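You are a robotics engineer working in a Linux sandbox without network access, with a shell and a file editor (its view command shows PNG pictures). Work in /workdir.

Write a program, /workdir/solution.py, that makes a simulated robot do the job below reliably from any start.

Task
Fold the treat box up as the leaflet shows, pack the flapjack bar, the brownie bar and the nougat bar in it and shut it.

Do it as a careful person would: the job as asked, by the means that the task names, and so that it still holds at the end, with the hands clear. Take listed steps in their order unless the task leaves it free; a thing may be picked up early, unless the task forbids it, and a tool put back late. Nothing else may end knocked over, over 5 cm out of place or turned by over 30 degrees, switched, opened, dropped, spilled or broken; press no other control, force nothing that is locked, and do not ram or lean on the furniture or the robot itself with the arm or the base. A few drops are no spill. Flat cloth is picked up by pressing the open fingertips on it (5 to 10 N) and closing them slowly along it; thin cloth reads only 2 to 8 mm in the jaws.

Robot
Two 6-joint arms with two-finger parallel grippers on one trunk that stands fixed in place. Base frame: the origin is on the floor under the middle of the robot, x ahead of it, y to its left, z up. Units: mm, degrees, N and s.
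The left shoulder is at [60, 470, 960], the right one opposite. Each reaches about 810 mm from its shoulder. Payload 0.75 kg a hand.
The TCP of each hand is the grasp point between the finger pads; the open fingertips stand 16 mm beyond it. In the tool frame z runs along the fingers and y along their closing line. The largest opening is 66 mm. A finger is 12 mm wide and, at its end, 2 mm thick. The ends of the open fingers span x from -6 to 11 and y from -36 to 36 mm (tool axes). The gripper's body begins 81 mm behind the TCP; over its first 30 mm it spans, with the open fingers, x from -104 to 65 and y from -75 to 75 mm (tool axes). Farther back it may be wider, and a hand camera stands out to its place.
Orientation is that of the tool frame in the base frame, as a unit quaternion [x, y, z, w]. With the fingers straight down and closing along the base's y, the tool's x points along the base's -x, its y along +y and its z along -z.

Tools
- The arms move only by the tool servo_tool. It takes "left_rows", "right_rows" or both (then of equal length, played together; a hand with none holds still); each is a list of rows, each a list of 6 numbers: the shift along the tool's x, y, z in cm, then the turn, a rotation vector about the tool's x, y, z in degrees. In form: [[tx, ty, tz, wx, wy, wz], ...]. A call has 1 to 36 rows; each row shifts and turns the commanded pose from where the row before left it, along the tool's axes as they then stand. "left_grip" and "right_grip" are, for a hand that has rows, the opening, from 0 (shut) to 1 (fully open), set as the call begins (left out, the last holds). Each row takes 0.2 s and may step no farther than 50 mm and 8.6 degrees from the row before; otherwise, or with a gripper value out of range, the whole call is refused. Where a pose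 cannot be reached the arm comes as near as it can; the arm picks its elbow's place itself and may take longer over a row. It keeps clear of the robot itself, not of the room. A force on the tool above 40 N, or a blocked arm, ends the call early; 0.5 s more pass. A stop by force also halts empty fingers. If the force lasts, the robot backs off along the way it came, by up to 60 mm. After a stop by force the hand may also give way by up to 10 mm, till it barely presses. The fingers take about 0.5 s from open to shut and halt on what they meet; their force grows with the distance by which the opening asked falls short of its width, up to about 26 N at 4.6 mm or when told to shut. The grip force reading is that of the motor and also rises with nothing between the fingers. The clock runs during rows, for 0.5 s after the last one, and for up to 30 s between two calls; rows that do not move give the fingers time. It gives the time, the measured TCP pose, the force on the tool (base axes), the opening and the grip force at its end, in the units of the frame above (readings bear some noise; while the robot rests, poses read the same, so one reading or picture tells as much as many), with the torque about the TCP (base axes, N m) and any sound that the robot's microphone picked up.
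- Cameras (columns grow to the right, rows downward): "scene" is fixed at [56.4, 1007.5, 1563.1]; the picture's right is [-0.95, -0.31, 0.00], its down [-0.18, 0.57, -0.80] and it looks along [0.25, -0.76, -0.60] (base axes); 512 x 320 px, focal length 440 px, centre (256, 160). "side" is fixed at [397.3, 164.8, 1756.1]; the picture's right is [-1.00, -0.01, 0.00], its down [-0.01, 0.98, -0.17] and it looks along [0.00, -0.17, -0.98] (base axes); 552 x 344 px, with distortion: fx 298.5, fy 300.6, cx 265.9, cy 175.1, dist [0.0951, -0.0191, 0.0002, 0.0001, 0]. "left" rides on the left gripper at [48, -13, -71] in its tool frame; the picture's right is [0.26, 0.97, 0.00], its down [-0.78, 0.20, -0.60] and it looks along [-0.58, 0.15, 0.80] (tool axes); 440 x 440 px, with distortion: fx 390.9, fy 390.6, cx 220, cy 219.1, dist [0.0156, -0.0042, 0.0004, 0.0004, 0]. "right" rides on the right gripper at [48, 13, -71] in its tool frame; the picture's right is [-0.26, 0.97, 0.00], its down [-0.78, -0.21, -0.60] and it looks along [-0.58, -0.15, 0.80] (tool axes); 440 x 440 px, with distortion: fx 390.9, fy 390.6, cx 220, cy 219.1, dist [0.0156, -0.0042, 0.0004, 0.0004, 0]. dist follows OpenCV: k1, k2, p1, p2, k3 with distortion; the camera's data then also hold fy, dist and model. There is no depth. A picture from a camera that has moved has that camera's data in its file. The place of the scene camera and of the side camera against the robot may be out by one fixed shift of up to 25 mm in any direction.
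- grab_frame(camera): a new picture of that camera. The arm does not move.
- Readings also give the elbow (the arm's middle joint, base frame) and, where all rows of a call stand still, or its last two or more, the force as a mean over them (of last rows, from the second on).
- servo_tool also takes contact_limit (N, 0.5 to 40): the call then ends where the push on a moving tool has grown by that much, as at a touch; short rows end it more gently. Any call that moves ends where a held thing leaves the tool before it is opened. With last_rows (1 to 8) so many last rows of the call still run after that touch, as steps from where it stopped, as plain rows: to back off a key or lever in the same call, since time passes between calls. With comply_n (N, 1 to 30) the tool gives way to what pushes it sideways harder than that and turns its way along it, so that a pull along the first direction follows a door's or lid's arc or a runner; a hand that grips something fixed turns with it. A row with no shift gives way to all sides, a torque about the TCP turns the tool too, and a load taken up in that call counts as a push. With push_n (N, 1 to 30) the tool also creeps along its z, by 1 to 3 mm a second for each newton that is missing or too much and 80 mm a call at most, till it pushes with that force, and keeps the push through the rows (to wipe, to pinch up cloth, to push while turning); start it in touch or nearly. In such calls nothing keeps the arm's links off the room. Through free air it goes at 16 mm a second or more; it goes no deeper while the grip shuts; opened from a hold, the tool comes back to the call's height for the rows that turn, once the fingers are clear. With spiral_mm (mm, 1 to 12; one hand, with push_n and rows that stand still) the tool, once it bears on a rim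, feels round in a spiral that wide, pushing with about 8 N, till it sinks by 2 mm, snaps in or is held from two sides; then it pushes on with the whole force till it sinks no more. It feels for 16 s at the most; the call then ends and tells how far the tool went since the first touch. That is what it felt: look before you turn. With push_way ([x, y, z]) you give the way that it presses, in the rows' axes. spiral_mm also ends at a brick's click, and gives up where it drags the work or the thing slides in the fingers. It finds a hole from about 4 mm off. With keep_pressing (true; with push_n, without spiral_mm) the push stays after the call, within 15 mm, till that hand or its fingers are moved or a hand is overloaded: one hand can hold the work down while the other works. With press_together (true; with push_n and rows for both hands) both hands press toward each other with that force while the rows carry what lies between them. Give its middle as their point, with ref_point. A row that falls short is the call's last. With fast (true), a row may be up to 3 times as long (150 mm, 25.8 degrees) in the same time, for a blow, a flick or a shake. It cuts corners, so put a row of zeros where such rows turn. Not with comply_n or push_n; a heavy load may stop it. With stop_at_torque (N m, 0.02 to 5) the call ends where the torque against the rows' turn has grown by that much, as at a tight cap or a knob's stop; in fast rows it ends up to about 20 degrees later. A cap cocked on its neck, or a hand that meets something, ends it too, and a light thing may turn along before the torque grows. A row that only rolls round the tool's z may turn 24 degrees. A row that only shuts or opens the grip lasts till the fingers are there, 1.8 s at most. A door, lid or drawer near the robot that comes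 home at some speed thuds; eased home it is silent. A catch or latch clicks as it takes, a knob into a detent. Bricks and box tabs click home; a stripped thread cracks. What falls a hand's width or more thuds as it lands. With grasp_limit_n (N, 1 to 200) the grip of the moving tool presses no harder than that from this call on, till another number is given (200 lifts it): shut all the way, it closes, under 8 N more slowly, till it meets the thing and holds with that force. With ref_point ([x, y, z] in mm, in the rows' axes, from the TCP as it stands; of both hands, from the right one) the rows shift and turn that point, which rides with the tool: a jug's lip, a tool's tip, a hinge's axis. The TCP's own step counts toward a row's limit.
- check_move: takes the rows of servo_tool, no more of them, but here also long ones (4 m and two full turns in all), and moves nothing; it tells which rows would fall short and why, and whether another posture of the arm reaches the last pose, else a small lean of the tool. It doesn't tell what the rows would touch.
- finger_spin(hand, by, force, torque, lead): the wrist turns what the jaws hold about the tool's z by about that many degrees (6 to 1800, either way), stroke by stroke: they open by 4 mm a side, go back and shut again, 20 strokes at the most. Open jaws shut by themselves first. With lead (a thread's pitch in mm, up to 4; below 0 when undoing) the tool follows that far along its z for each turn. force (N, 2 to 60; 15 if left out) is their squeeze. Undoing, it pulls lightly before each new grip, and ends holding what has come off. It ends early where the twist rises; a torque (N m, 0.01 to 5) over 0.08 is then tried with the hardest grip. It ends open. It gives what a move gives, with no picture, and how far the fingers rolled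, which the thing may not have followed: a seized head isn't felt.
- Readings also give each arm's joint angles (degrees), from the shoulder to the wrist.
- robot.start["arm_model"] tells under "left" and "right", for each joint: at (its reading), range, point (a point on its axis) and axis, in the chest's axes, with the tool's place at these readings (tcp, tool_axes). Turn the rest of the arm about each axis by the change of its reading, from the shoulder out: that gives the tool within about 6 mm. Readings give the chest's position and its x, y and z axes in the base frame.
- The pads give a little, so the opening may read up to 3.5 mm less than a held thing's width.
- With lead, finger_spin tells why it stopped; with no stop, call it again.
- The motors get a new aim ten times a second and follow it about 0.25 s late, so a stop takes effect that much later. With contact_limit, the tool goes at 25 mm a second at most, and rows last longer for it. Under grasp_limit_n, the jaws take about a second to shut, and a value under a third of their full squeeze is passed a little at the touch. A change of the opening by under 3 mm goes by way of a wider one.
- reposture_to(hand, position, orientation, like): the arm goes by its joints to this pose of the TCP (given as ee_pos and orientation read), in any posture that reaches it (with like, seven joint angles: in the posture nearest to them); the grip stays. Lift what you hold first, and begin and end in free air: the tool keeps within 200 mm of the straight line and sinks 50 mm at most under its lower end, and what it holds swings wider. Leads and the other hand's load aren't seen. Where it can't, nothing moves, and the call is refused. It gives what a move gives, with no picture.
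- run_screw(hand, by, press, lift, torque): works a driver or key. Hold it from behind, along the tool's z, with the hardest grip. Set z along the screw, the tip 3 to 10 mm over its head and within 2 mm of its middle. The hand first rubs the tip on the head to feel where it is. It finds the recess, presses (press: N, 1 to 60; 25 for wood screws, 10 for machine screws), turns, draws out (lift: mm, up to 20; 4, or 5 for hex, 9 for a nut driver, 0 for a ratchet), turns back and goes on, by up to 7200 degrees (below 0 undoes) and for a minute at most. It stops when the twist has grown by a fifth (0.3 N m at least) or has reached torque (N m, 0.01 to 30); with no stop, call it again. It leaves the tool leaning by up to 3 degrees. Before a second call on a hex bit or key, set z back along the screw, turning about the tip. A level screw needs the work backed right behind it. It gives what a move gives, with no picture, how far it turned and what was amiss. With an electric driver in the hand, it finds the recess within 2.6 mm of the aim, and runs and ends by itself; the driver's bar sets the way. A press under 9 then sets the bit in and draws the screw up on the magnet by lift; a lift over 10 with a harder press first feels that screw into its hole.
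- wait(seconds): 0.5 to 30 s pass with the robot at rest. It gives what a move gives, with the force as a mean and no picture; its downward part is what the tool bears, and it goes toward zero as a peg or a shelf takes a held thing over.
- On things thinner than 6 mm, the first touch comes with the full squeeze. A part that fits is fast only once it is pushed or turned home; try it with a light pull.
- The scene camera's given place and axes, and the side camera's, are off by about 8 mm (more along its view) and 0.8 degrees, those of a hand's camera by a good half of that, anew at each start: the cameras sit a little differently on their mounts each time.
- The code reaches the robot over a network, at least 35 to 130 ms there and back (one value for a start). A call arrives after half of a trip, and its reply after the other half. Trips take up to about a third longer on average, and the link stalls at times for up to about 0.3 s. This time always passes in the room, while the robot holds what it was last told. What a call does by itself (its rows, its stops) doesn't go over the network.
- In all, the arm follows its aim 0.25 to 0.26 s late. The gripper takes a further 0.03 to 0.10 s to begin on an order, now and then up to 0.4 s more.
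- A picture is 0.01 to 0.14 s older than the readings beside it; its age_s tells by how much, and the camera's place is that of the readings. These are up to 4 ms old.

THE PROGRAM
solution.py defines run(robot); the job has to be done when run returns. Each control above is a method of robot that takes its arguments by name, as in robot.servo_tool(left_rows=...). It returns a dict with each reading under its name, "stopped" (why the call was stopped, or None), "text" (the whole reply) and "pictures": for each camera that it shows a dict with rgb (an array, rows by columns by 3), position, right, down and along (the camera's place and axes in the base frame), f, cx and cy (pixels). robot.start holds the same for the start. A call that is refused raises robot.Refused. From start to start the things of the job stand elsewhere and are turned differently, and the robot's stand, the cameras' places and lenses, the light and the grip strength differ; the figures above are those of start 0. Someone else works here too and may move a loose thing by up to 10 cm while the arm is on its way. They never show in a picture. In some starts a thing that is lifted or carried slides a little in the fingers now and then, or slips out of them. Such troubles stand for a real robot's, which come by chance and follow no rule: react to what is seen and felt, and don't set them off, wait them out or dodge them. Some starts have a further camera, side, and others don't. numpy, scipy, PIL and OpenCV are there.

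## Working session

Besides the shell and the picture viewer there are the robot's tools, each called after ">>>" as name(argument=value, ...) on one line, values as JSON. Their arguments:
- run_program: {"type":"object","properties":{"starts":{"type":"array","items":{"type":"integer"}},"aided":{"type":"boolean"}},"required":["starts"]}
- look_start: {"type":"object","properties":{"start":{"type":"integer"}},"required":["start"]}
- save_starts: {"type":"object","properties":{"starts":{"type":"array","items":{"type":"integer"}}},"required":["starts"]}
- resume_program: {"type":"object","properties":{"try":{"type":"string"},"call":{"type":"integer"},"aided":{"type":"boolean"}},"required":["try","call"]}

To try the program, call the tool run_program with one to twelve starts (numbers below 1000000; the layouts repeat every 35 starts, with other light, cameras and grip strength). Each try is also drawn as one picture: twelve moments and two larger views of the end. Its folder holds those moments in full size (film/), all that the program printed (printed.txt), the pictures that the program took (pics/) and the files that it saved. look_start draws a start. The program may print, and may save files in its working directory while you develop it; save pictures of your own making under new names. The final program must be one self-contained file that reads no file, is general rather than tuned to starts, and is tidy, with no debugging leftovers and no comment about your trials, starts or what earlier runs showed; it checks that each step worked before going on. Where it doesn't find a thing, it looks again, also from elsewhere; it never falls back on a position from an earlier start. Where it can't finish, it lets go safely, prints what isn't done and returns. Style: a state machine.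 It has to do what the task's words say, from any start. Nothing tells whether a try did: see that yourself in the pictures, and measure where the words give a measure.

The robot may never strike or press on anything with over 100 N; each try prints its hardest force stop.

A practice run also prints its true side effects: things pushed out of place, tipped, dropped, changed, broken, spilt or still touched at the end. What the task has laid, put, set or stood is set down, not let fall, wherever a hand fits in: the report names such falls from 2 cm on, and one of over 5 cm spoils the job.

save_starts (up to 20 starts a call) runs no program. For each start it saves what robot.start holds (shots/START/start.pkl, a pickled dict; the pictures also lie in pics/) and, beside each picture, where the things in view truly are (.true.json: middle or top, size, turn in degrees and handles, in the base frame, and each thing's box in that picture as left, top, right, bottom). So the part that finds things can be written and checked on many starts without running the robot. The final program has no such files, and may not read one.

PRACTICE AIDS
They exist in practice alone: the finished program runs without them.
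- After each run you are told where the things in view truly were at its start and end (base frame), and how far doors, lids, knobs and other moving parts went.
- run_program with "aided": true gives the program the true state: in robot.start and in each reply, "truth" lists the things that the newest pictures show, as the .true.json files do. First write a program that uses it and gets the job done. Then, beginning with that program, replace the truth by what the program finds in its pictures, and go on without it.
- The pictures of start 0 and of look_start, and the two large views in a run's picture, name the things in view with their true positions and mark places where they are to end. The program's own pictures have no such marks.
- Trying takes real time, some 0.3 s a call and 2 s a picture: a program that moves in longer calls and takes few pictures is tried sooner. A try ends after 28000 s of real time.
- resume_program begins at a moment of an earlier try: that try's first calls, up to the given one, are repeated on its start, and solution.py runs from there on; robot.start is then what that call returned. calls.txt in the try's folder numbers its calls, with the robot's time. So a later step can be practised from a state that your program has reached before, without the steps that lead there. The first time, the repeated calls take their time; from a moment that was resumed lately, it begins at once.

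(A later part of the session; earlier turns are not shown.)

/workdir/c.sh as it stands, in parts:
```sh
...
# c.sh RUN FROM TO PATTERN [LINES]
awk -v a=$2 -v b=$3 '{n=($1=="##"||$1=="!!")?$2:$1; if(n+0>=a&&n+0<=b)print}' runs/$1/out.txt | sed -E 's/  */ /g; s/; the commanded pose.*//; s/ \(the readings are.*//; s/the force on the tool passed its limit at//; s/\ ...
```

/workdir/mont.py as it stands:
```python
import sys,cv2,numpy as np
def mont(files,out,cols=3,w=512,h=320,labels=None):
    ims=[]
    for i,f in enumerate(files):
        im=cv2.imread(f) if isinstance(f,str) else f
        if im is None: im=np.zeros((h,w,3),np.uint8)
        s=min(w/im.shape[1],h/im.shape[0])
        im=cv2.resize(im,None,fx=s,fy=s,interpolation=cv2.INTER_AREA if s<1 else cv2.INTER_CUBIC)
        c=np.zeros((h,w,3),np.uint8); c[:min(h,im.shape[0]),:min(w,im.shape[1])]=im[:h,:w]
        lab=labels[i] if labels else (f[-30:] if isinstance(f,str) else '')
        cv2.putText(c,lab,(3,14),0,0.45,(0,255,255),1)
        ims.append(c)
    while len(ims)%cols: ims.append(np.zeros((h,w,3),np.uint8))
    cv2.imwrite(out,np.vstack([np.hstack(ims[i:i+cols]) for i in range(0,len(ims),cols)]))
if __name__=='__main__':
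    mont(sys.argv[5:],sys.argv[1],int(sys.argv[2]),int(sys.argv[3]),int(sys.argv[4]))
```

```bash
cd /workdir && p=runs/070_start79/pics; python3 mont.py tmp/a.png 3 440 330 $p/697_left.png $p/716_right.png $p/732_right.png $p/698_scene.png $p/764_right.png $p/765_scene.png; cat src/edges.py src/lid.py
```

```text
from picture import *

# ---------------------------------------------------------------- the box in pictures

def blank_map():
    """The number (from 1) of the panel at each square millimetre of the flat blank."""
    numbers = np.zeros((1000, 1000), np.uint8)
    for number, panel in enumerate(PANELS.values()):
        cv2.fillPoly(numbers, [np.int32(np.rint(panel.outline[:, :2] + 500))], number + 1)
    return numbers


def panel_at(points):
    column, row = np.moveaxis(np.clip(np.rint(points[..., :2] + 500), 0, 999).astype(int), -1, 0)
    return BLANK_MAP[row, column]


def blank_edges(step=5.0):
    """Rows of: panel, whether on its crease, a point on its edge, the direction along it and the direction out."""
    rows = []
    for number, (name, panel) in enumerate(PANELS.items()):
        children = [i + 1 for i, other in enumerate(PANELS.values()) if other.parent == name]
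        for a, b in zip(panel.outline, np.roll(panel.outline, -1, 0)):
            along, count = unit(b - a), int(np.linalg.norm(b - a) / step)
            outward = np.cross(along, [0, 0, 1])
            for point in np.linspace(a, b, 2 * count + 1)[1::2]:
                if panel_at(point + 2 * outward) not in children:
                    on_crease = panel.parent is not None and abs(apply(inverse(panel.hinge), point)[0]) < 0.1
                    rows.append([number, on_crease, *point, *along, *outward])
    return np.array(rows)


BLANK_MAP = blank_map()
BLANK_EDGES = blank_edges()
NEAR_BLANK = grid_points(np.arange(-420, 420, 20.0), np.arange(-420, 480, 20.0)) @ rot_z(20)


def shape_of(inside):
    """Of the points near the blank, those inside a figure and those just around it."""
    return NEAR_BLANK[inside], NEAR_BLANK[~inside & (cdist(NEAR_BLANK, NEAR_BLANK[inside]).min(1) < 30)]


BLANK_SHAPE = shape_of(panel_at(NEAR_BLANK) > 0)


def hits_card(frames, eye, points, within=np.inf):
    """Whether the lines of sight to some points meet the card, up to so many times their length."""
    hit = np.zeros(len(points), bool)
    for number, T in enumerate(frames):
        start, ways = apply(inverse(T), eye), (points - eye) @ T[:3, :3]
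        share = -start[2] / (ways[:, 2] + 1e-9)
        hit |= (share > 0) & (share < within) & (panel_at(start + share[:, None] * ways) == number + 1)
    return hit


def frames_of(box):
    return np.array(list(panel_frames(box.pose, box.angles).values()))


def trace_box(picture, box, reach, kinds, panels=PANELS):
    """The box's edges as found near where they should show: panel, point on it, pixel, direction across, strength, kind."""
    frames, eye = frames_of(box), picture.camera[:3, 3]
    edges = BLANK_EDGES[np.array([name in panels for name in PANELS])[BLANK_EDGES[:, 0].astype(int)]]
    panel, on_crease = edges[:, 0].astype(int), edges[:, 1] > 0
    turns = frames[panel, :3, :3]
    points, along, outward = [np.einsum('nij,nj->ni', turns, edges[:, i:i + 3]) for i in (2, 5, 8)]
    points += frames[panel, :3, 3]
    sight, normal = points - eye, turns[:, :, 2]
    far = np.linalg.norm(sight, axis=1)
    aside = np.cross(along, sight)
    aside *= (np.sign(np.sum(aside * outward, 1)) / np.linalg.norm(aside, axis=1))[:, None]
    clear = ~hits_card(frames, eye, points + aside * (3 + 3 * far / picture.focal[0])[:, None])
    flat = np.array([name in WIDE_CREASES and abs(box.angles[name]) < 4 for name in PANELS])[panel]
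    folded = np.array([name in CREASES and abs(box.angles[name]) > 25 for name in PANELS])[panel]
    facing = np.where(on_crease, -np.sum(normal * sight, 1), np.sum(normal * aside, 1))
    offset = CARD / 2 * np.where((on_crease & clear)[:, None], aside, normal * np.sign(facing)[:, None])
    seen = ~hits_card(frames, eye, points + offset, 1 - 6 / far)
    sorts = {'outline': clear, 'crease': on_crease & flat & ~clear,
             'shade': ~clear & np.where(on_crease, folded, points[:, 2] > TABLE + 10)}
    found = []
    for kind in kinds:
        use = np.flatnonzero(seen & sorts[kind])
        pixels, across, strength = picture.trace(kind, (points + offset)[use], along[use], aside[use], reach)
        local = edges[use, 2:5] + np.einsum('nji,nj->ni', turns[use], offset[use])
        found.append(np.c_[panel[use], local, pixels, across, strength, np.full(len(use), kind == 'shade')][strength >= 0])
    return np.concatenate(found)


WIDE_CREASES = [name for name in CREASES if name not in FRONT]


def edge_misses(picture, camera, frames, found):
    T = frames[found[:, 0].astype(int)]
    points = np.einsum('nij,nj->ni', T[:, :3, :3], found[:, 1:4]) + T[:, :3, 3]
    return np.sum((picture.project(points, camera) - found[:, 4:6]) * found[:, 6:8], 1)


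def place_camera(picture, box, roughly_known):
    """Put a picture's camera where the flat blank shows it to be. Gives the weight of that evidence, or None."""
    if roughly_known:
        seeming, _ = search([picture], 'card', BLANK_SHAPE, box.place, (60, 60, 9), (12, 12, 3))
        picture.camera = box.pose @ inverse(on_table(seeming, CARD / 2)) @ picture.camera
    frames, scale = frames_of(box), picture.scale_at(box.pose[:3, 3])
    for reach in np.maximum(np.array([16, 10] * roughly_known + [7, 4, 4]) * min(scale, 1.1), 2.5):
        found = trace_box(picture, box, reach, ['outline'] + ['crease'] * bool(reach < 8 and scale > 0.7))
        found = found[found[:, 8] > 1]
        if len(found) < 50:
            return None
        change, weight, left = refine(lambda x: edge_misses(picture, nudged(picture.camera, x), frames, found),
                                      6, [10, 10, 10, 2, 2, 2], reach / 5)
        picture.camera = nudged(picture.camera, change)
    picture.report = (len(found), np.median(np.abs(left)))
    return weight if np.median(np.abs(left)) < 0.6 else None


def agreement(pictures, box, panels=PANELS):
    """How many points of the box's edges show where they should, and how many should."""
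    frames, shown, due = frames_of(box), 0.0, 1e-6
    for picture in pictures:
        found = trace_box(picture, box, 4, ('outline', 'shade'), panels)
        worth = np.where(found[:, 9] > 0, 0.5, 1)
        shown += worth @ ((found[:, 8] > 1) * np.exp(-(edge_misses(picture, picture.camera, frames, found) / 2.5) ** 2))
        due += worth.sum()
    return shown, due


def covering(picture, vote, box):
    """By how many square centimetres card outweighs other things where the box should show."""
    area = np.zeros(vote.shape, np.uint8)
    for T, panel in zip(frames_of(box), PANELS.values()):
        cv2.fillPoly(area, [np.int32(16 * np.clip(picture.project(apply(T, panel.outline)), -2000, 2000))], 1, shift=4)
    return vote[area > 0].sum() / (10 * picture.scale_at(box.pose[:3, 3])) ** 2


def fit_box(pictures, box, doubts, reaches):
    """Refine the box's place, and the angles that are in doubt, by its edges."""
    def changed(change):
        return box.but(box.place + change[:3], {name: box.angles[name] + by for name, by in zip(doubts, change[3:])})

    def misses(change):
        frames = frames_of(changed(change))
        return np.concatenate([edge_misses(picture, picture.camera, frames, rows) * (rows[:, 8] > 1) / (1 + rows[:, 9])
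                               for picture, rows in zip(pictures, found)])

    scales = [picture.scale_at(box.pose[:3, 3]) for picture in pictures]
    for reach in reaches:
        found = [trace_box(picture, box, max(reach * scale, 2.5), ['outline'] + ['shade', 'crease'][:(reach < 7) * (1 + (scale > 0.7))])
                 for picture, scale in zip(pictures, scales)]
        box = changed(refine(misses, 3 + len(doubts), [10, 10, 3, *doubts.values()], reach / 5)[0])
    return box


def track_box(pictures, box, loose, spans=(48, 48, 9)):
    """The box as the pictures show it: a little elsewhere, and each loose group of panels at one of some angles."""
    shadow = hits_card(frames_of(box), pictures[0].camera[:3, 3], apply(box.pose, NEAR_BLANK))
    place, _ = search(pictures[:1], 'card', shape_of(shadow), box.place, spans, (12, 12, 3))
    box = max((fit_box(pictures, guess, {}, (12, 8, 5)) for guess in (box, box.but(place))), key=lambda b: agreement(pictures, b)[0])
    views = [(picture, picture.vote('card')) for picture in pictures]
    for group in loose:
        box = max((box.but(box.place, dict(zip(group, angles))) for angles in product(*group.values())),
                  key=lambda b: np.dot(agreement(pictures, b), (1, -0.3)) + 0.7 * sum(covering(*view, b) for view in views))
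    doubts = {name: 1.0 for name in CREASES if box.angles[name] > 10}
    return fit_box(pictures, box, {**doubts, **{name: 8.0 for group in loose for name in group}}, (5, 4, 3))


def fingertip_edges():
    """Points on the open fingers' outline, with the directions along and out of it (tool frame)."""
    rows = []
    for s in (1, -1):
        rows += [[x, s * 33, 16, 1, 0, 0, 0, -s, 1] for x in np.linspace(0.6, 6.4, 8)]
        for corner, along, outward, length in (([-1.3, s * 33, 16], [-0.352, s * 0.096, -1], [-1, -s, 0], 24),
                                               ([8.4, s * 35.5, 16], [0.212, s * 0.409, -1], [1, 0, 0], 12)):
            rows += [[*(corner + back * np.array(along)), *along, *outward] for back in np.linspace(2, length, 10)]
    return np.split(np.array(rows), 3, axis=1)


def place_on_hand(picture):
    """Put a picture's camera where the open fingers show it to be on the hand. Gives the weight of that evidence."""
    points, along, outward = fingertip_edges()
    for reach in (60, 40, 25, 15, 8, 4, 3):
        pixels, across, strength = picture.trace('finger', points, along, outward, reach)
        change, weight, left = refine(lambda x: np.sum((picture.project(points, nudged(picture.camera, x)) - pixels) * across, 1)
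                                      * (strength > 1), 6, [4, 4, 4, *[0.05 if reach > 10 else 0.2] * 3], reach / 4)
        picture.camera = nudged(picture.camera, change)
    picture.report = np.mean((strength > 1) & (np.abs(left) < 0.7))
    return weight if np.mean((strength > 1) & (np.abs(left) < 0.7)) > 0.7 else None
from front import *

# ---------------------------------------------------------------- the back wall and the lid
# Stages of a sweep: the back wall's angle, the lid's angle, mm along the lid to the fingertip, the hand's lean.

SWEEP = [(46, 3, 138, -60), (55, 6, 135, -60), (60, 9, 95, -60), (68, 14, 55, -55), (85, 25, 55, -45),
         (90, 45, 55, -40), (90, 60, 55, -38)]
IN_TRAY = [(0, -10), (-20, -10), (0, -25)]
TUCK_SPOT = 31.0            # mm down the flap to the fingertip that pushes it in


def on_lid(wall, bend, along, flap=0.0, down=0.0):
    """Distance inward from the back crease, and height, of a point on the outer face of the lid or its flap."""
    turns = np.radians(np.cumsum([wall, bend, flap, -90]))
    lengths = np.array([48.1, along, down, CARD / 2])
    return np.array([-lengths @ np.cos(turns), lengths @ np.sin(turns) - CARD / 2])


def sweep_stages(box, gap):
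    """From behind the lid that leans back, along its outer face. A lid that leans forward is met right at its crease."""
    wall, bend = box.angles['back wall'], box.angles['lid']
    if wall + bend > 80:
        return [(*(on_lid(wall, bend, 45) - [40, 0]), -60, 50)] + [
            (*on_lid(*angles, 45), np.interp(sum(angles), (128, 150), (-60, -38)), 50) for angles in np.linspace((wall, bend), (90, 60), 6)]
    return [(*(on_lid(wall, bend, 163) + [inward, -24]), -60, gap) for inward in (-45, 0)] + [
        (*on_lid(*stage[:3]), stage[3], gap) for stage in SWEEP if stage[0] + stage[1] > wall + bend]


def lift_lid(rig, box, top=78.0):
    """Lift the lid by its flap, so that it stays off the table."""
    arm, hinge = rig.left, box.hinge('back wall')
    flap = box.hinge('lid flap') @ frame(R=rot_y(box.angles['lid flap'] - 90))
    turns = [hinge @ frame(R=rot_y(a)) @ inverse(hinge) for a in np.linspace(0, top - box.angles['back wall'], 10)]
    ways = []
    for side, tilt, lag in product((1, -1), (0, 15, -15, 30, -30), (1.2, 2.0, 2.8)):
        crease = Crease(arm, flap, 0, 0, side, (tilt, tilt))
        ways.append(((tilt / 40) ** 2 + lag, [turn @ crease.pose(0, -lag * i, 0, 14) for i, turn in enumerate(turns)]))
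    poses, hold = choose_pair(rig, box, arm, ways, IN_TRAY, NOTHING)
    hold_down(rig, rig.right, hold, (0, 0, -20))
    rig.travel(arm, poses[0] @ frame([0, 0, -35]), 36)
    rig.move(arm, poses[0], step=10)
    rig.move(arm, gap=0, still=3)
    rig.note('flap held', arm)
    if rig.work(arm, *poses, step=15):
        rig.wait(SET_TIME)
        rig.note('raised', arm)
        rig.work(arm, *poses[:4:-1], step=15)
    rig.move(arm, gap=FULL_GAP, still=2)
    rig.move(arm, arm.goal @ frame([0, 0, -50]))
    let_go(rig, rig.right)
    rig.note('back released', arm)


def raise_back(rig, box):
    arm = rig.left
    poses = easiest_run(rig, arm, box.hinge('back wall'), sweep_stages(box, 0)[:-2])
    hold_down(rig, rig.right, choose_pair(rig, box, arm, [(0, poses)], IN_TRAY, NOTHING)[1], (0, 0, -20))
    rig.travel(arm, poses[0], 0)
    if rig.move(arm, *poses, step=10):
        rig.wait(SET_TIME)
        rig.note('back up', arm)
    rig.move(arm, *poses[:2:-1], poses[0], step=15)
    let_go(rig, rig.right)
    rig.note('back left', arm)


def shut_lid(rig, box):
    """The left hand, astride the lid's crease, brings the lid down while the right hand tucks its flap in."""
    left, right = rig.arms
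    flap = min(box.angles['lid flap'], 60)
    path = [(60, angle) for angle in np.linspace(flap, 108, 5)] + [(66, 108), (72, 108), (77, 108), (81, 108)]
    astride = [(37.5, 48 + 37.5 * np.tan(np.radians(90 - bend)), -38, 50) for bend, _ in path + [(90, 0)]]
    poses = easiest_run(rig, left, box.hinge('back wall'), sweep_stages(box, FULL_GAP) + astride)
    sweep, astride = poses[:-len(astride)], poses[-len(astride):]
    spots = [on_lid(90, bend - 2, 163, angle, np.interp(bend, (66, 81), (TUCK_SPOT, 26)) - 3 * (angle == flap)) * [-1, 1]
             + [172 + 4 * (angle - flap) / (108 - flap), 2] for bend, angle in [(50, flap)] + path]
    tuck = bear_on_front(rig, box, [(8, 58), (-22, 75), (-22, spots[0][1])] + spots)
    rig.travel(left, sweep[0], sweep_stages(box, FULL_GAP)[0][-1])
    going = rig.move(left, *sweep, step=10) and rig.work(left, astride[0], gap=50, force=(0, 0, -4), step=3)
    rig.note('astride', left)
    rig.move(right)
    rig.move(right, *tuck[:4], step=10)
    for A, B, (_, angle) in zip(astride, tuck[4:], path):
        push = box.hinge('front wall')[:3, 0] * (angle - flap) / 9
        going = going and left.lack < 16 and right.lack < 9 and rig.play({
            arm: [(blend(arm.goal, T, s), force) for s in (0.25, 0.5, 0.75, 1)] for arm, T, force in ((left, A, left.force), (right, B, push))})
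        rig.note('tuck %.0f' % left.lack, right)
    going = going and left.lack < 16 and right.lack < 9
    rig.move(right, lifted(tuck[1], max(right.goal[2, 3] - tuck[1][2, 3], 0)), step=6)
    rig.note('right out', left)
    if going and rig.move(left, astride[-1], step=2, force=(0, 0, -15), still=2) and rig.move(left, force=(0, 0, -25), still=2):
        rig.wait(SET_TIME)
        rig.note('pressed', left)
    rig.move(left, gap=56)
    rig.move(left, left.goal, left.goal @ frame([0, 0, -25]), frame([0, 50, 50]) @ left.goal, step=12)
    rig.move(right, lifted(right.goal, 40))
    rig.note('lid released', left)
```

View /workdir/tmp/a.png

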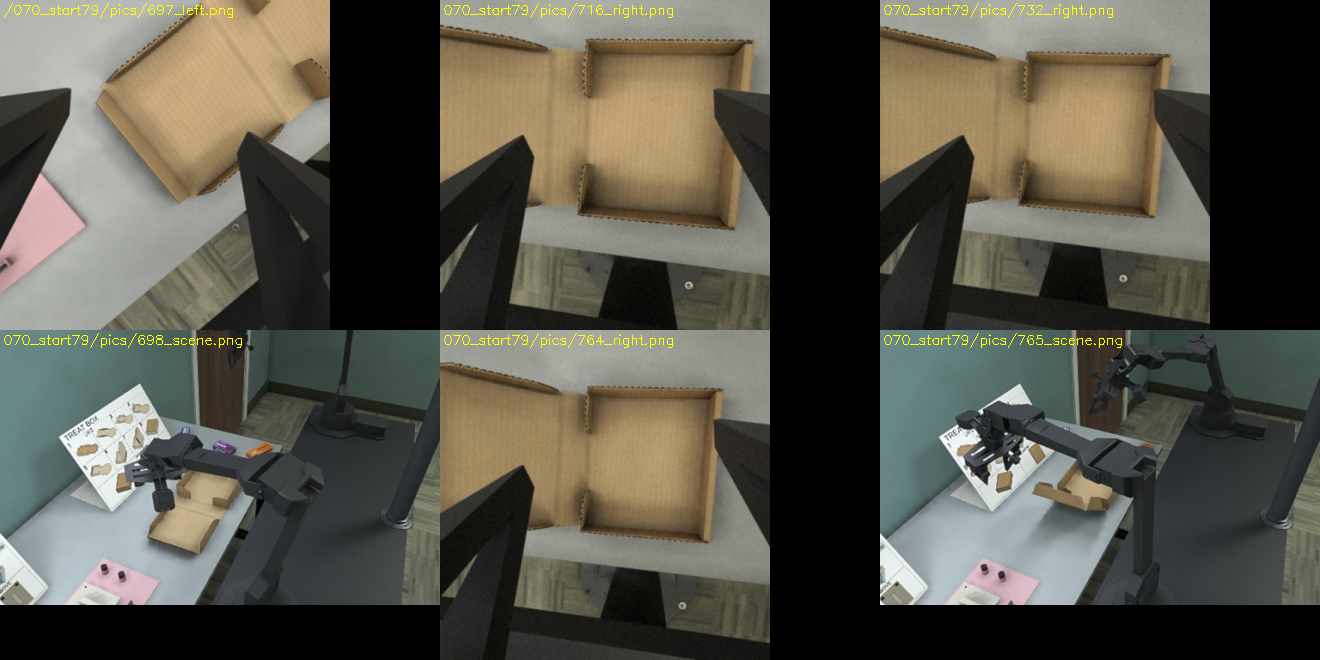

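```bash
cd /workdir && awk '/close_front/{c++} c>=2 && c<=3' runs/069_start22/out.txt | sed -E 's/  */ /g; s/\[ /[/g; s/ L=.* R[FB]=[0-9]+//; s/; the commanded pose.*//' | cut -c1-150 | head -40; p=runs/070_start81/pics; ls $p | grep "right.png" | tail -16 | tr '\n' ' '
```

```text
## 451 close_front t=969 real 587
462 flattened e [-2.6 2.4 -1.4] g 0.0/26 F [0 1 12] [413, 67] 0 LF=83 RF=88 F=0 T=-3 I=3
470 LOOK [412 72 1] [0.2 -0.2 0. ] L=82/82 R=86/87 LF=83/93 F=13/13 T=12/-8 I=19/-16 0.86
## 470 square_sides t=1030 real 623
## 470 close_front t=1030 real 623
477 stage 66 slid [0.3 0.1] e [-3.7 -2.8 -1.1] g 65.9/0 F [-10 -11 12] [412, 68] 1 F=1 T=12 I=19
478 stage 66 slid [0.5 -0. ] e [-21.3 28.4 2. ] g 65.9/0 F [-7 -7 4] [412, 68] 1 F=12 T=18 I=26
479 stage 66 slid [0.2 0.1] e [-22.9 37.1 8.3] g 65.9/0 F [0 -1 -4] [412, 68] 1 F=21 T=18 I=26
480 stage 66 slid [0.2 0.1] e [-22.8 34.3 5.1] g 65.9/0 F [0 0 -5] [412, 68] 1 F=23 T=18 I=26
481 stage 66 slid [0.2 0.1] e [-22.2 28.6 1.4] g 65.9/0 F [0 -1 -4] [412, 68] 1 F=24 T=18 I=26
482 stage 66 slid [0.2 0.1] e [-15.6 17.3 -3.5] g 65.9/0 F [-6 -9 2] [412, 68] 1 F=24 T=18 I=26
483 stage 66 slid [0.2 0.1] e [-11.7 10.6 -5.9] g 65.9/0 F [-6 -8 2] [412, 68] 1 F=24 T=20 I=27
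486 UNEXPECTED [2.8 0.4 -0.6 -0.4 0.4 1.2] [35.4 30.6 110.9 74.1 28.1 -28. ] e [-16.3 19.4 -0. ] g 2.9/33 F [1 13 0] [406, 59] -2 F=19 T=6 I=15
486 prised e [-16.3 19.4 -0. ] g 2.9/33 F [1 13 0] [406, 59] -2 F=19 T=6 I=15
 !! 487 ['stopped in row 9 (right hand): the held thing left the tool
489 stage 0 slid [-5. -7.7] e [1.2 2.2 2. ] g 0.0/26 F [-5 -3 4] [405, 63] -1 F=14 T=12 I=19
490 stage 0 slid [-6.9 -2.5] e [-5. 8.4 4.6] g 0.0/26 F [-6 -4 2] [405, 63] -1 F=14 T=12 I=19
491 stage 0 slid [-6.9 -2.5] e [-6.9 13.3 7. ] g 0.0/26 F [-1 -2 -5] [405, 63] -1 F=16 T=14 I=21
492 stage 0 slid [-7.1 -2.4] e [-6.8 11.7 5.7] g 0.0/26 F [-2 -2 -4] [405, 63] -1 F=20 T=17 I=24
493 stage 0 slid [-7.1 -2.3] e [-3.6 6.6 4.3] g 0.0/25 F [-1 -1 -5] [405, 63] -1 F=22 T=21 I=28
494 stage 0 slid [-7.1 -2.3] e [-0.2 6.7 5.9] g 0.0/25 F [-5 -7 2] [405, 63] -1 F=36 T=29 I=34
495 stage 0 slid [-7. -2.1] e [-2.3 7.4 6.6] g 0.0/26 F [7 5 -4] [405, 63] -1 F=46 T=29 I=34
496 stage 0 slid [-7.3 -2. ] e [-3.1 6.1 5.3] g 0.0/25 F [0 -1 -4] [405, 63] -1 F=55 T=29 I=34
497 stage 54 slid [-7.3 -2. ] e [-3.9 6.6 6. ] g 53.8/0 F [1 0 4] [405, 64] -1 F=48 T=43 I=49
498 stage 54 slid [-7.3 -1.9] e [-2.5 4.1 3.8] g 53.6/0 F [-5 -7 3] [405, 64] -1 F=57 T=44 I=49
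499 stage 54 slid [-7.2 -1.9] e [-0.6 -0.8 1.9] g 54.1/2 F [-6 -10 2] [405, 64] -1 F=61 T=24 I=32
501 stage 54 slid [-6.9 -1.5] e [1.6 -2.2 2.9] g 56.3/13 F [-6 -16 8] [406, 67] -1 F=80 T=13 I=32
 !! 502 ['stopped in row 3 (right hand): the held thing left the tool
504 stage 54 slid [-5.6 1.9] e [3. -7.5 -5.4] g 54.6/1 F [0 -4 -1] [410, 70] 0 F=52 T=24 I=32
505 pinched e [-0.8 -4.2 -6.9] g 24.2/8 F [-5 -10 2] [410, 70] 0 F=74 T=25 I=36
507 level e [-1. -3.4 2.1] g 10.9/29 F [-6 -11 12] [410, 69] 0 F=85 T=2 I=31
508 inward e [-1.1 -3.5 4.2] g 3.2/33 F [-9 -14 22] [410, 69] 0 F=95 T=-1 I=22
512 front released e [0.7 -2.5 -4.8] g 24.5/0 F [1 0 -4] [410, 83] 0 F=56 T=21 I=26
516 LOOK [409 91 0] [-0.1 0.7 0.1] L=77/78 R=81/82 LF=84/91 F=49/51 T=21/6 I=26/57 0.82
108_right.png 124_right.png 376_right.png 394_right.png 505_right.png 520_right.png 562_right.png 594_right.png 628_right.png 674_right.png 714_right.png 757_right.png 790_right.png 822_right.png 855_right.png 887_right.png 
```

```bash
cd /workdir && awk '/close_front/{c++} c==2' runs/068_start22/out.txt | sed -E 's/  */ /g; s/\[ /[/g; s/ \[[0-9]+, [0-9]+\] -?[0-9]+//; s/; the commanded pose.*//' | cut -c1-150 | tail -24; awk '/close_front/{c++} c==1' runs/068_start67/out.txt | sed -E 's/  */ /g; s/\[ /[/g; s/ \[[0-9]+, [0-9]+\] -?[0-9]+//; s/; the commanded pose.*//' | cut -c1-150 | tail -13; p=runs/070_start81/pics; python3 mont.py tmp/a.png 4 330 330 $p/{520,562,594,628,674,714,757,790}_right.png
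```

```text
413 stage 0 e [-2.6 3.3 2.8] g 0.0/25 F [-2 -6 -2] L=80 R=85 LF=84 RF=88 F=12 T=43 I=11
414 stage 0 e [2.4 0.7 3.3] g 0.0/24 F [-6 -10 3] L=80 R=85 LF=84 RF=88 F=15 T=58 I=10
415 stage 0 e [2.6 -0.2 1.4] g 0.0/24 F [7 1 -4] L=80 R=85 LF=84 RF=88 F=24 T=59 I=9
416 stage 0 e [2.8 0.2 2.8] g 0.0/25 F [0 -4 -3] L=80 R=85 LF=84 RF=88 F=39 T=56 I=8
417 stage 54 e [0.5 4.5 6.7] g 53.8/0 F [2 0 7] L=80 R=85 LF=84 RF=88 F=61 T=51 I=6
418 stage 54 e [0.2 2.3 3. ] g 53.6/0 F [-6 -8 4] L=80 R=85 LF=86 RF=88 F=75 T=50 I=6
419 stage 54 e [0.8 0.6 1.8] g 53.4/0 F [-7 -10 5] L=80 R=85 LF=98 RF=97 F=91 T=44 I=5
420 stage 54 e [3.6 -0.8 2.5] g 53.4/0 F [-5 -12 6] L=82 R=84 LF=102 RF=111 F=92 T=57 I=12
421 stage 54 e [4. 0.3 4.7] g 53.9/1 F [-6 -12 12] L=83 R=84 LF=102 RF=108 F=92 T=55 I=34
422 pinched e [-2.5 9.1 2.8] g 28.2/5 F [-1 0 4] L=86 R=87 LF=89 RF=89 F=88 T=60 I=90
424 level e [-0.8 0.6 0.8] g 8.6/18 F [-11 -15 3] L=88 R=88 LF=90 RF=90 F=90 T=65 I=115
425 inward e [-0. -0.8 0.2] g 11.0/33 F [-11 -16 10] L=88 R=88 LF=90 RF=90 F=90 T=66 I=114
428 level e [-0.7 0. -1.7] g 8.2/33 F [9 12 -4] L=88 R=88 LF=90 RF=90 F=90 T=64 I=116
429 inward e [-0.2 -0.8 -2.2] g 11.4/33 F [-12 -17 10] L=88 R=88 LF=90 RF=90 F=91 T=65 I=114
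432 level e [-0.4 0.3 -3.3] g 8.3/33 F [9 12 -5] L=88 R=88 LF=90 RF=90 F=90 T=63 I=117
433 inward e [0.4 -1.3 -4.1] g 11.5/34 F [-10 -15 7] L=88 R=88 LF=90 RF=90 F=90 T=64 I=116
436 level e [-0.4 0.3 -4.6] g 8.3/33 F [8 12 -7] L=88 R=88 LF=90 RF=90 F=90 T=63 I=117
437 inward e [0.1 -1.2 -5.2] g 11.5/33 F [-10 -17 7] L=88 R=88 LF=90 RF=90 F=91 T=64 I=116
440 level e [-1.5 0. -6.3] g 8.3/33 F [9 12 -3] L=88 R=88 LF=90 RF=90 F=90 T=63 I=117
441 inward e [-0.4 -1.5 -6.8] g 12.0/33 F [-11 -18 7] L=88 R=88 LF=90 RF=90 F=91 T=64 I=116
444 level e [-1.8 -0.2 -6.9] g 8.3/34 F [1 2 -2] L=88 R=88 LF=90 RF=90 F=90 T=61 I=118
445 inward e [-1.1 -1.8 -7.4] g 11.8/34 F [-7 -10 4] L=88 R=88 LF=90 RF=90 F=91 T=63 I=117
449 front released e [-0.2 2.5 0.7] g 29.1/0 F [1 3 -4] L=80 R=85 LF=84 RF=89 F=52 T=37 I=70
453 LOOK [416 75 4] [-0.4 0.5 -0.1] L=80/81 R=85/86 F=52/51 T=37/42 I=70/61 0.91
467 stage 54 e [1. 3.3 4.5] g 53.8/0 F [2 -1 5] L=80 R=81 LF=86 RF=89 F=41 T=75 I=9
468 stage 54 e [1.1 0.8 2.1] g 53.5/0 F [-4 -8 4] L=80 R=81 LF=86 RF=89 F=54 T=77 I=9
469 stage 54 e [1.3 1. 2.5] g 53.5/0 F [-5 -8 3] L=80 R=81 LF=86 RF=89 F=75 T=67 I=7
470 stage 54 e [0.1 1.5 0.9] g 53.5/0 F [-4 -8 6] L=82 R=83 LF=106 RF=105 F=92 T=64 I=6
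471 stage 54 e [0.4 2.2 5.6] g 53.8/0 F [-8 -13 14] L=83 R=83 LF=106 RF=104 F=92 T=56 I=30
472 pinched e [-0.8 7.9 3.2] g 28.1/1 F [0 0 5] L=88 R=88 LF=89 RF=89 F=88 T=77 I=77
474 level e [-1. 2.5 3.9] g 8.4/33 F [-7 -11 5] L=88 R=88 LF=90 RF=90 F=90 T=71 I=109
475 inward e [-0.9 1. 2.9] g 11.0/33 F [-10 -15 15] L=89 R=89 LF=90 RF=90 F=90 T=78 I=103
478 level e [-0.9 2. 0.3] g 8.4/33 F [3 7 -6] L=89 R=89 LF=90 RF=90 F=90 T=76 I=104
 !! 479 ['heard: click, click']
479 inward e [-0.7 0.7 -0.6] g 11.3/33 F [-9 -14 13] L=89 R=89 LF=90 RF=90 F=91 T=80 I=101
483 front released e [0.5 0.1 0.1] g 29.3/0 F [0 0 -5] L=89 R=89 LF=90 RF=90 F=90 T=79 I=100
487 LOOK [391 71 0] [0.6 -0.2 0.1] L=89/89 R=89/90 LB=88/81 F=90/89 T=79/84 I=100/3 0.85
```

View /workdir/tmp/a.png

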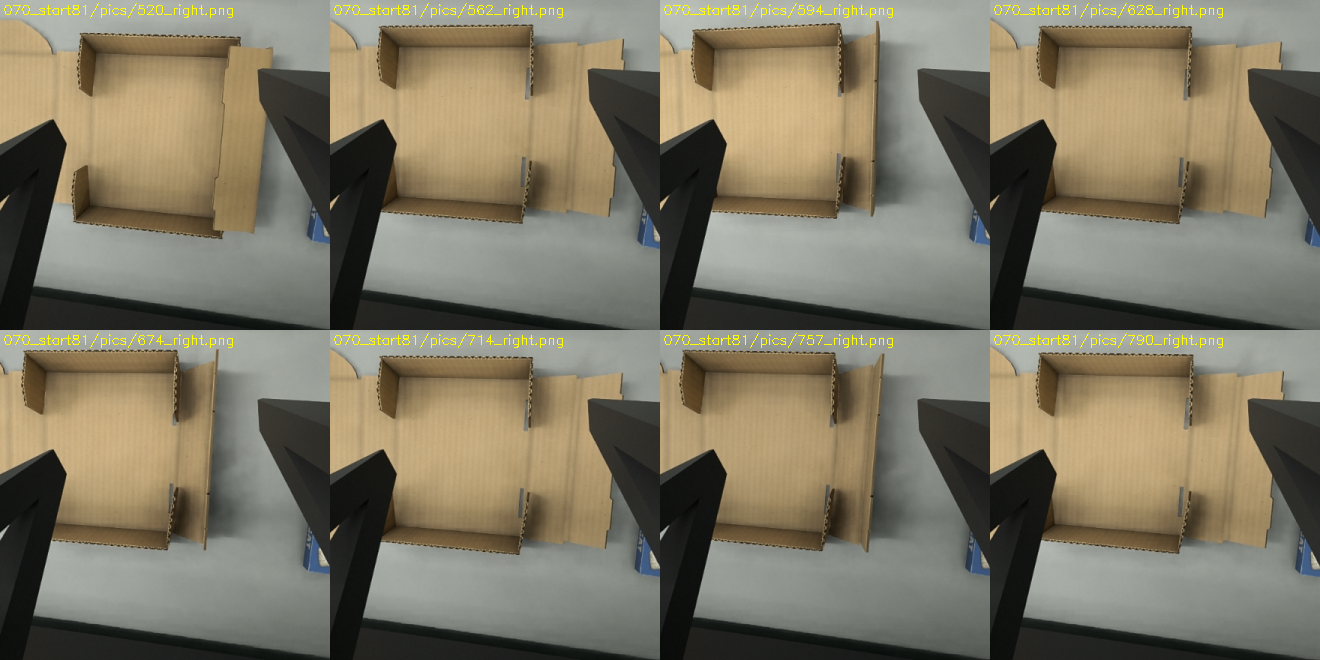

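```bash
cd /workdir && sed -n 1,140p src/motion.py; sed -n 60,105p src/dev2.py; grep "##.*close_front" runs/068_start67/out.txt runs/068_start22/out.txt | head -5
```

```text
from kin import *

# ---------------------------------------------------------------- arms

TABLE = 740.0
FULL_GAP = 66.0
TIP = np.array([3.5, 0.0, 16.4])                              # between the fingertips, tool frame
STIFFNESS = np.array([86.0, 305.0, 300.0, 80.0, 88.0, 20.0])  # N m per radian
FIRM = 28.0                                                   # N, as read: well short of the robot's stop
NO_FORCE = (0.0, 0.0, 0.0)


class Trouble(Exception):
    """A step cannot go on as planned."""


def gravity_load(tool, points, axes):
    """Torque (N m) that the arm's own weight puts on each joint."""
    masses = [(2, 0.8, points[2]), (3, 0.6, (points[2] + points[3]) / 2), (6, 0.9, (points[3] + tool[:3, 3]) / 2)]
    return sum(-0.00981 * kg * np.cross(axes, place - points)[:, 2] * (np.arange(6) < joints)
               for joints, kg, place in masses)


class Arm:
    """One soft arm: its readings, its commanded pose and what has been learnt of its errors."""

    def __init__(self, name, reply):
        self.name = name
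        self.shoulder = SHOULDER[name]
        self.errors = np.zeros(15)      # shoulder shift, joint offsets, camera shift, camera turn
        self.lag = np.array([0.2, 0.72, 0.48, 0.13, 0.1, 0.33])   # degrees that a joint trails its aim
        self.sag = np.array([0.0, 0.13, 0.15, 0.2, 0.2, 0.0])     # degrees per N m of the arm's weight
        self.doubt = np.diag(np.r_[np.zeros(6), 0.05, 0.1, 0.14, 0.05, 0.05, 0.05, 0, 0.03, 0.05, 0.15, 0.15, 0] ** 2)
        self.read(reply)
        self.restart()

    def read(self, reply):
        q = read_joints(reply, self.name)
        tool, points, axes = arm_chain(self.shoulder, q)
        miss = np.array(reply[self.name + '_ee_pos']) - tool[:3, 3]
        J = np.radians(np.cross(axes[:3], tool[:3, 3] - points[:3])).T
        q[:3] += 0.6 * np.linalg.solve(J.T @ J + np.eye(3), J.T @ miss)
        self.q = q
        self.gap = reply[self.name + '_finger_gap']
        self.squeeze = reply[self.name + '_grip_force']
        self.felt = np.array(reply[self.name + '_ft_force'])

    def restart(self, sunk=1.0):
        """Guess the commanded pose from the readings and the share of its sag by which the arm has sunk."""
        self.aim = self.q - sunk * self.sag * gravity_load(*arm_chain(self.shoulder, self.q))
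        self.commanded = arm_chain(self.shoulder, self.aim)[0]
        self.pivot = self.commanded[:3, 3].copy()
        self.doubt[:6], self.doubt[:, :6] = 0, 0
        self.doubt[:6, :6] = np.diag([3.0, 3.0, 4.0, 0.5, 0.5, 0.5]) ** 2
        self.goal, self.goal_q = self.pose, self.q.copy()
        self.way, self.force, self.trim = np.zeros(6), np.zeros(3), np.zeros(3)

    def chain(self, q, errors=None):
        """Where the arm truly is at these readings."""
        errors = self.errors if errors is None else errors
        return arm_chain(self.shoulder + errors[:3], q + errors[3:9])

    @property
    def pose(self):
        return self.chain(self.q)[0]

    @property
    def lack(self):
        """How far the fingertips are from their goal."""
        return np.linalg.norm(apply(self.goal, TIP) - apply(self.pose, TIP))

    @property
    def firm(self):
        """The present push, with its downward part set right by what is felt."""
        return np.r_[self.force[:2], np.clip(self.force[2] + 0.7 * (np.linalg.norm(self.felt) - FIRM), -44, -18)]

    def joints_for(self, T, nearest=False):
        """The readings at which the tool truly is at T. Where there are none: None, or the nearest."""
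        q = wrap(arm_joints(self.shoulder + self.errors[:3], T) - self.errors[3:9])
        within = np.clip(q, JOINT_LOW, JOINT_HIGH)
        return within if nearest or (within == q).all() else None

    def rows_to(self, T, force):
        """Rows that bring the tool to T while its tips press with that force."""
        q = self.joints_for(frame(self.trim) @ T, nearest=True)
        self.way = np.clip(self.way + (q - self.goal_q) / 0.05, -1, 1)
        self.goal, self.goal_q, self.force = T, q, np.asarray(force, float)
        tool, points, axes = arm_chain(self.shoulder, q)
        torque = np.cross(axes, apply(tool, TIP) - points) @ self.force / 1000
        self.aim = q + np.degrees(torque / STIFFNESS) + self.lag * self.way - self.sag * gravity_load(tool, points, axes)
        begin = self.commanded
        target = arm_chain(self.shoulder, np.clip(self.aim, JOINT_LOW + 0.3, JOINT_HIGH - 0.3))[0]
        far, turn = gap_between(begin, target)
        parts, rows = int(max(far / 49, turn / 8.5)) + 1, []
        for i in range(parts):
            there = blend(begin, target, (i + 1) / parts)
            step = inverse(self.commanded) @ there
            self.commanded = there
            rows.append([float(v) for v in np.r_[step[:3, 3] / 10, vec_of(step[:3, :3])]])
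        return rows

    def learn(self):
        """After a move through free air: refine the commanded pose, the joints' lag and their sag.

        Tells whether the arm was where it was expected.
        """
        tool, points, axes = arm_chain(self.shoulder, self.q)
        J = np.r_[np.radians(np.cross(axes, tool[:3, 3] - points)).T, axes.T]
        carried = np.eye(6)
        carried[:3, 3:] = np.radians(np.cross(np.eye(3), tool[:3, 3] - self.pivot)).T
        H = np.c_[carried, -J * self.way, J * gravity_load(tool, points, axes)]
        miss = J @ (self.q - self.goal_q)
        noise = np.diag([1.0, 1.0, 1.0, 0.4, 0.4, 0.4]) ** 2
        expected = miss @ np.linalg.solve(H @ self.doubt @ H.T + noise, miss) < 60
        if not expected:
            self.pivot, H[:, :6] = tool[:3, 3], np.eye(6)
            self.doubt[:6, :6] += 400 * noise
        gain = np.linalg.solve(H @ self.doubt @ H.T + noise, H @ self.doubt).T
        change = gain @ miss
        self.doubt -= gain @ H @ self.doubt
        self.doubt[:6, :6] += np.diag([0.1, 0.1, 0.1, 0.01, 0.01, 0.01]) ** 2
        self.commanded = frame(self.pivot + change[:3], rot_vec(change[3:6])) @ frame(-self.pivot) @ self.commanded
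        self.lag += change[6:12]
        self.sag += change[12:]
        return expected


# ---------------------------------------------------------------- the hand's shape

def hand_axes(along, closing):
    """The tool's axes with the fingers pointing along one direction and closing along another."""
    z = unit(along)
    y = unit(np.asarray(closing, float) - z * np.dot(closing, z))
    return np.array([np.cross(y, z), y, z]).T


def leaning(heading, lean, roll):
    """The tool's axes with the fingers pointing down and toward a heading; with no roll the camera is on top."""
    return rot_z(heading) @ rot_y(-lean) @ rot_x(180) @ rot_z(roll)

    if prep: prep(j)
    try: j.run()
    except Stop: pass
    except Exception: spy.p('CRASH',traceback.format_exc()[-900:])
    spy.p('## END',spy.n,j.state,'real %d cpu %d'%(time.time()-spy.t0,time.process_time()))
Rig.note=note
def truth_box(spy,box,cam='side'):
    from scipy.optimize import least_squares
    if cam:
        spy.grab_frame(camera=cam)
    for k in SH:
        if 'treat box '+k in spy.T: box.angles[k]=spy.T['treat box '+k]['now']
    t=spy.T['treat box']; x0=np.array([*t['centre'][:2],t['yaw']])
    def res(x):
        box.place=x; F=panel_frames(box.pose,box.angles)
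        return np.concatenate([(x-x0)*(1 if 'treat box' in spy.seen else .01)]+[apply(F[k],(PANELS[k].outline.min(0)+PANELS[k].outline.max(0))/2)[:2]-spy.seen['treat box '+k]['centre'][:2] for k in SH if 'treat box '+k in spy.seen])
    box.place=least_squares(res,x0,loss='cauchy').x
def save(rig,*things):
    r=rig.robot; rig.robot=None; pickle.dump((rig,things),open('state%d.pkl'%r.n,'wb')); rig.robot=r; r.p('## checkpoint',r.n)
def load(spy,run,n):
    rig,things=pickle.load(open('/workdir/runs/%s/state%d.pkl'%(run,n),'rb')); rig.robot=spy; spy.n=n; return (rig,*things)
CAL={27:([-8.25,2.32,-1.28,1.26,-.4,.22,-3.65,-2.28,-2.0],[4.61,-2.75,-1.19,-.36,-.18,-.02,1.74,.9,1.7]),4:([-6.03,-1.29,-1.7,.92,-.24,-.1,-2.32,-1.01,-1.9],[-2.84,.27,-.04,.84,.24,-.2,-2.62,-.82,.2])}

def recentre(rig,box,place,drag):
    truth_box(rig.robot,box); d=box.place-place
    if np.hypot(*d[:2])>14 or abs(d[2])>5: drag(rig,box,place); truth_box(rig.robot,box)

def gauge(spy,box):
    "remember the transform from truth to the calibrated frame"
    t=Box(); truth_box(spy,t); return box.pose@inverse(t.pose)
def true_box(rig,cam='side'):
    t=Box(); truth_box(rig.robot,t,cam); T=rig.G@t.pose
    t.place=np.r_[T[:2,3],np.degrees(np.arctan2(T[1,0],T[0,0]))]; return t
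def record(rig,tag,pictures,casts,**more):
    pickle.dump(dict(tag=tag,pics=[({**p.data,'rgb':np.uint8(p.data['rgb'])},p.camera,c) for p,c in zip(pictures,casts)],**more),open('look%d.pkl'%rig.robot.n,'wb'))
def revive(spy,run,n,now=None):
    rig,*things=load(spy,run,n)
    if now:
        spy.n=now
        for a in rig.arms: a.read(spy.start); a.restart()
    return (rig,*things)
def which(robot,*cases):
    "pick the checkpoint whose clock matches"
    import re
    def t(c): return int(re.search(r'## %d \w+ t=(\d+)'%c[1],open('/workdir/runs/%s/out.txt'%c[0]).read()).group(1))
    return min(cases,key=lambda c:abs(t(c)+.5-robot.start['clock']))
runs/068_start67/out.txt:## 444 close_front t=896 real 592
runs/068_start67/out.txt:## 487 close_front t=970 real 650
runs/068_start22/out.txt:## 355 close_front t=754 real 508
runs/068_start22/out.txt:## 392 close_front t=820 real 553
runs/068_start22/out.txt:## 453 close_front t=933 real 647
```

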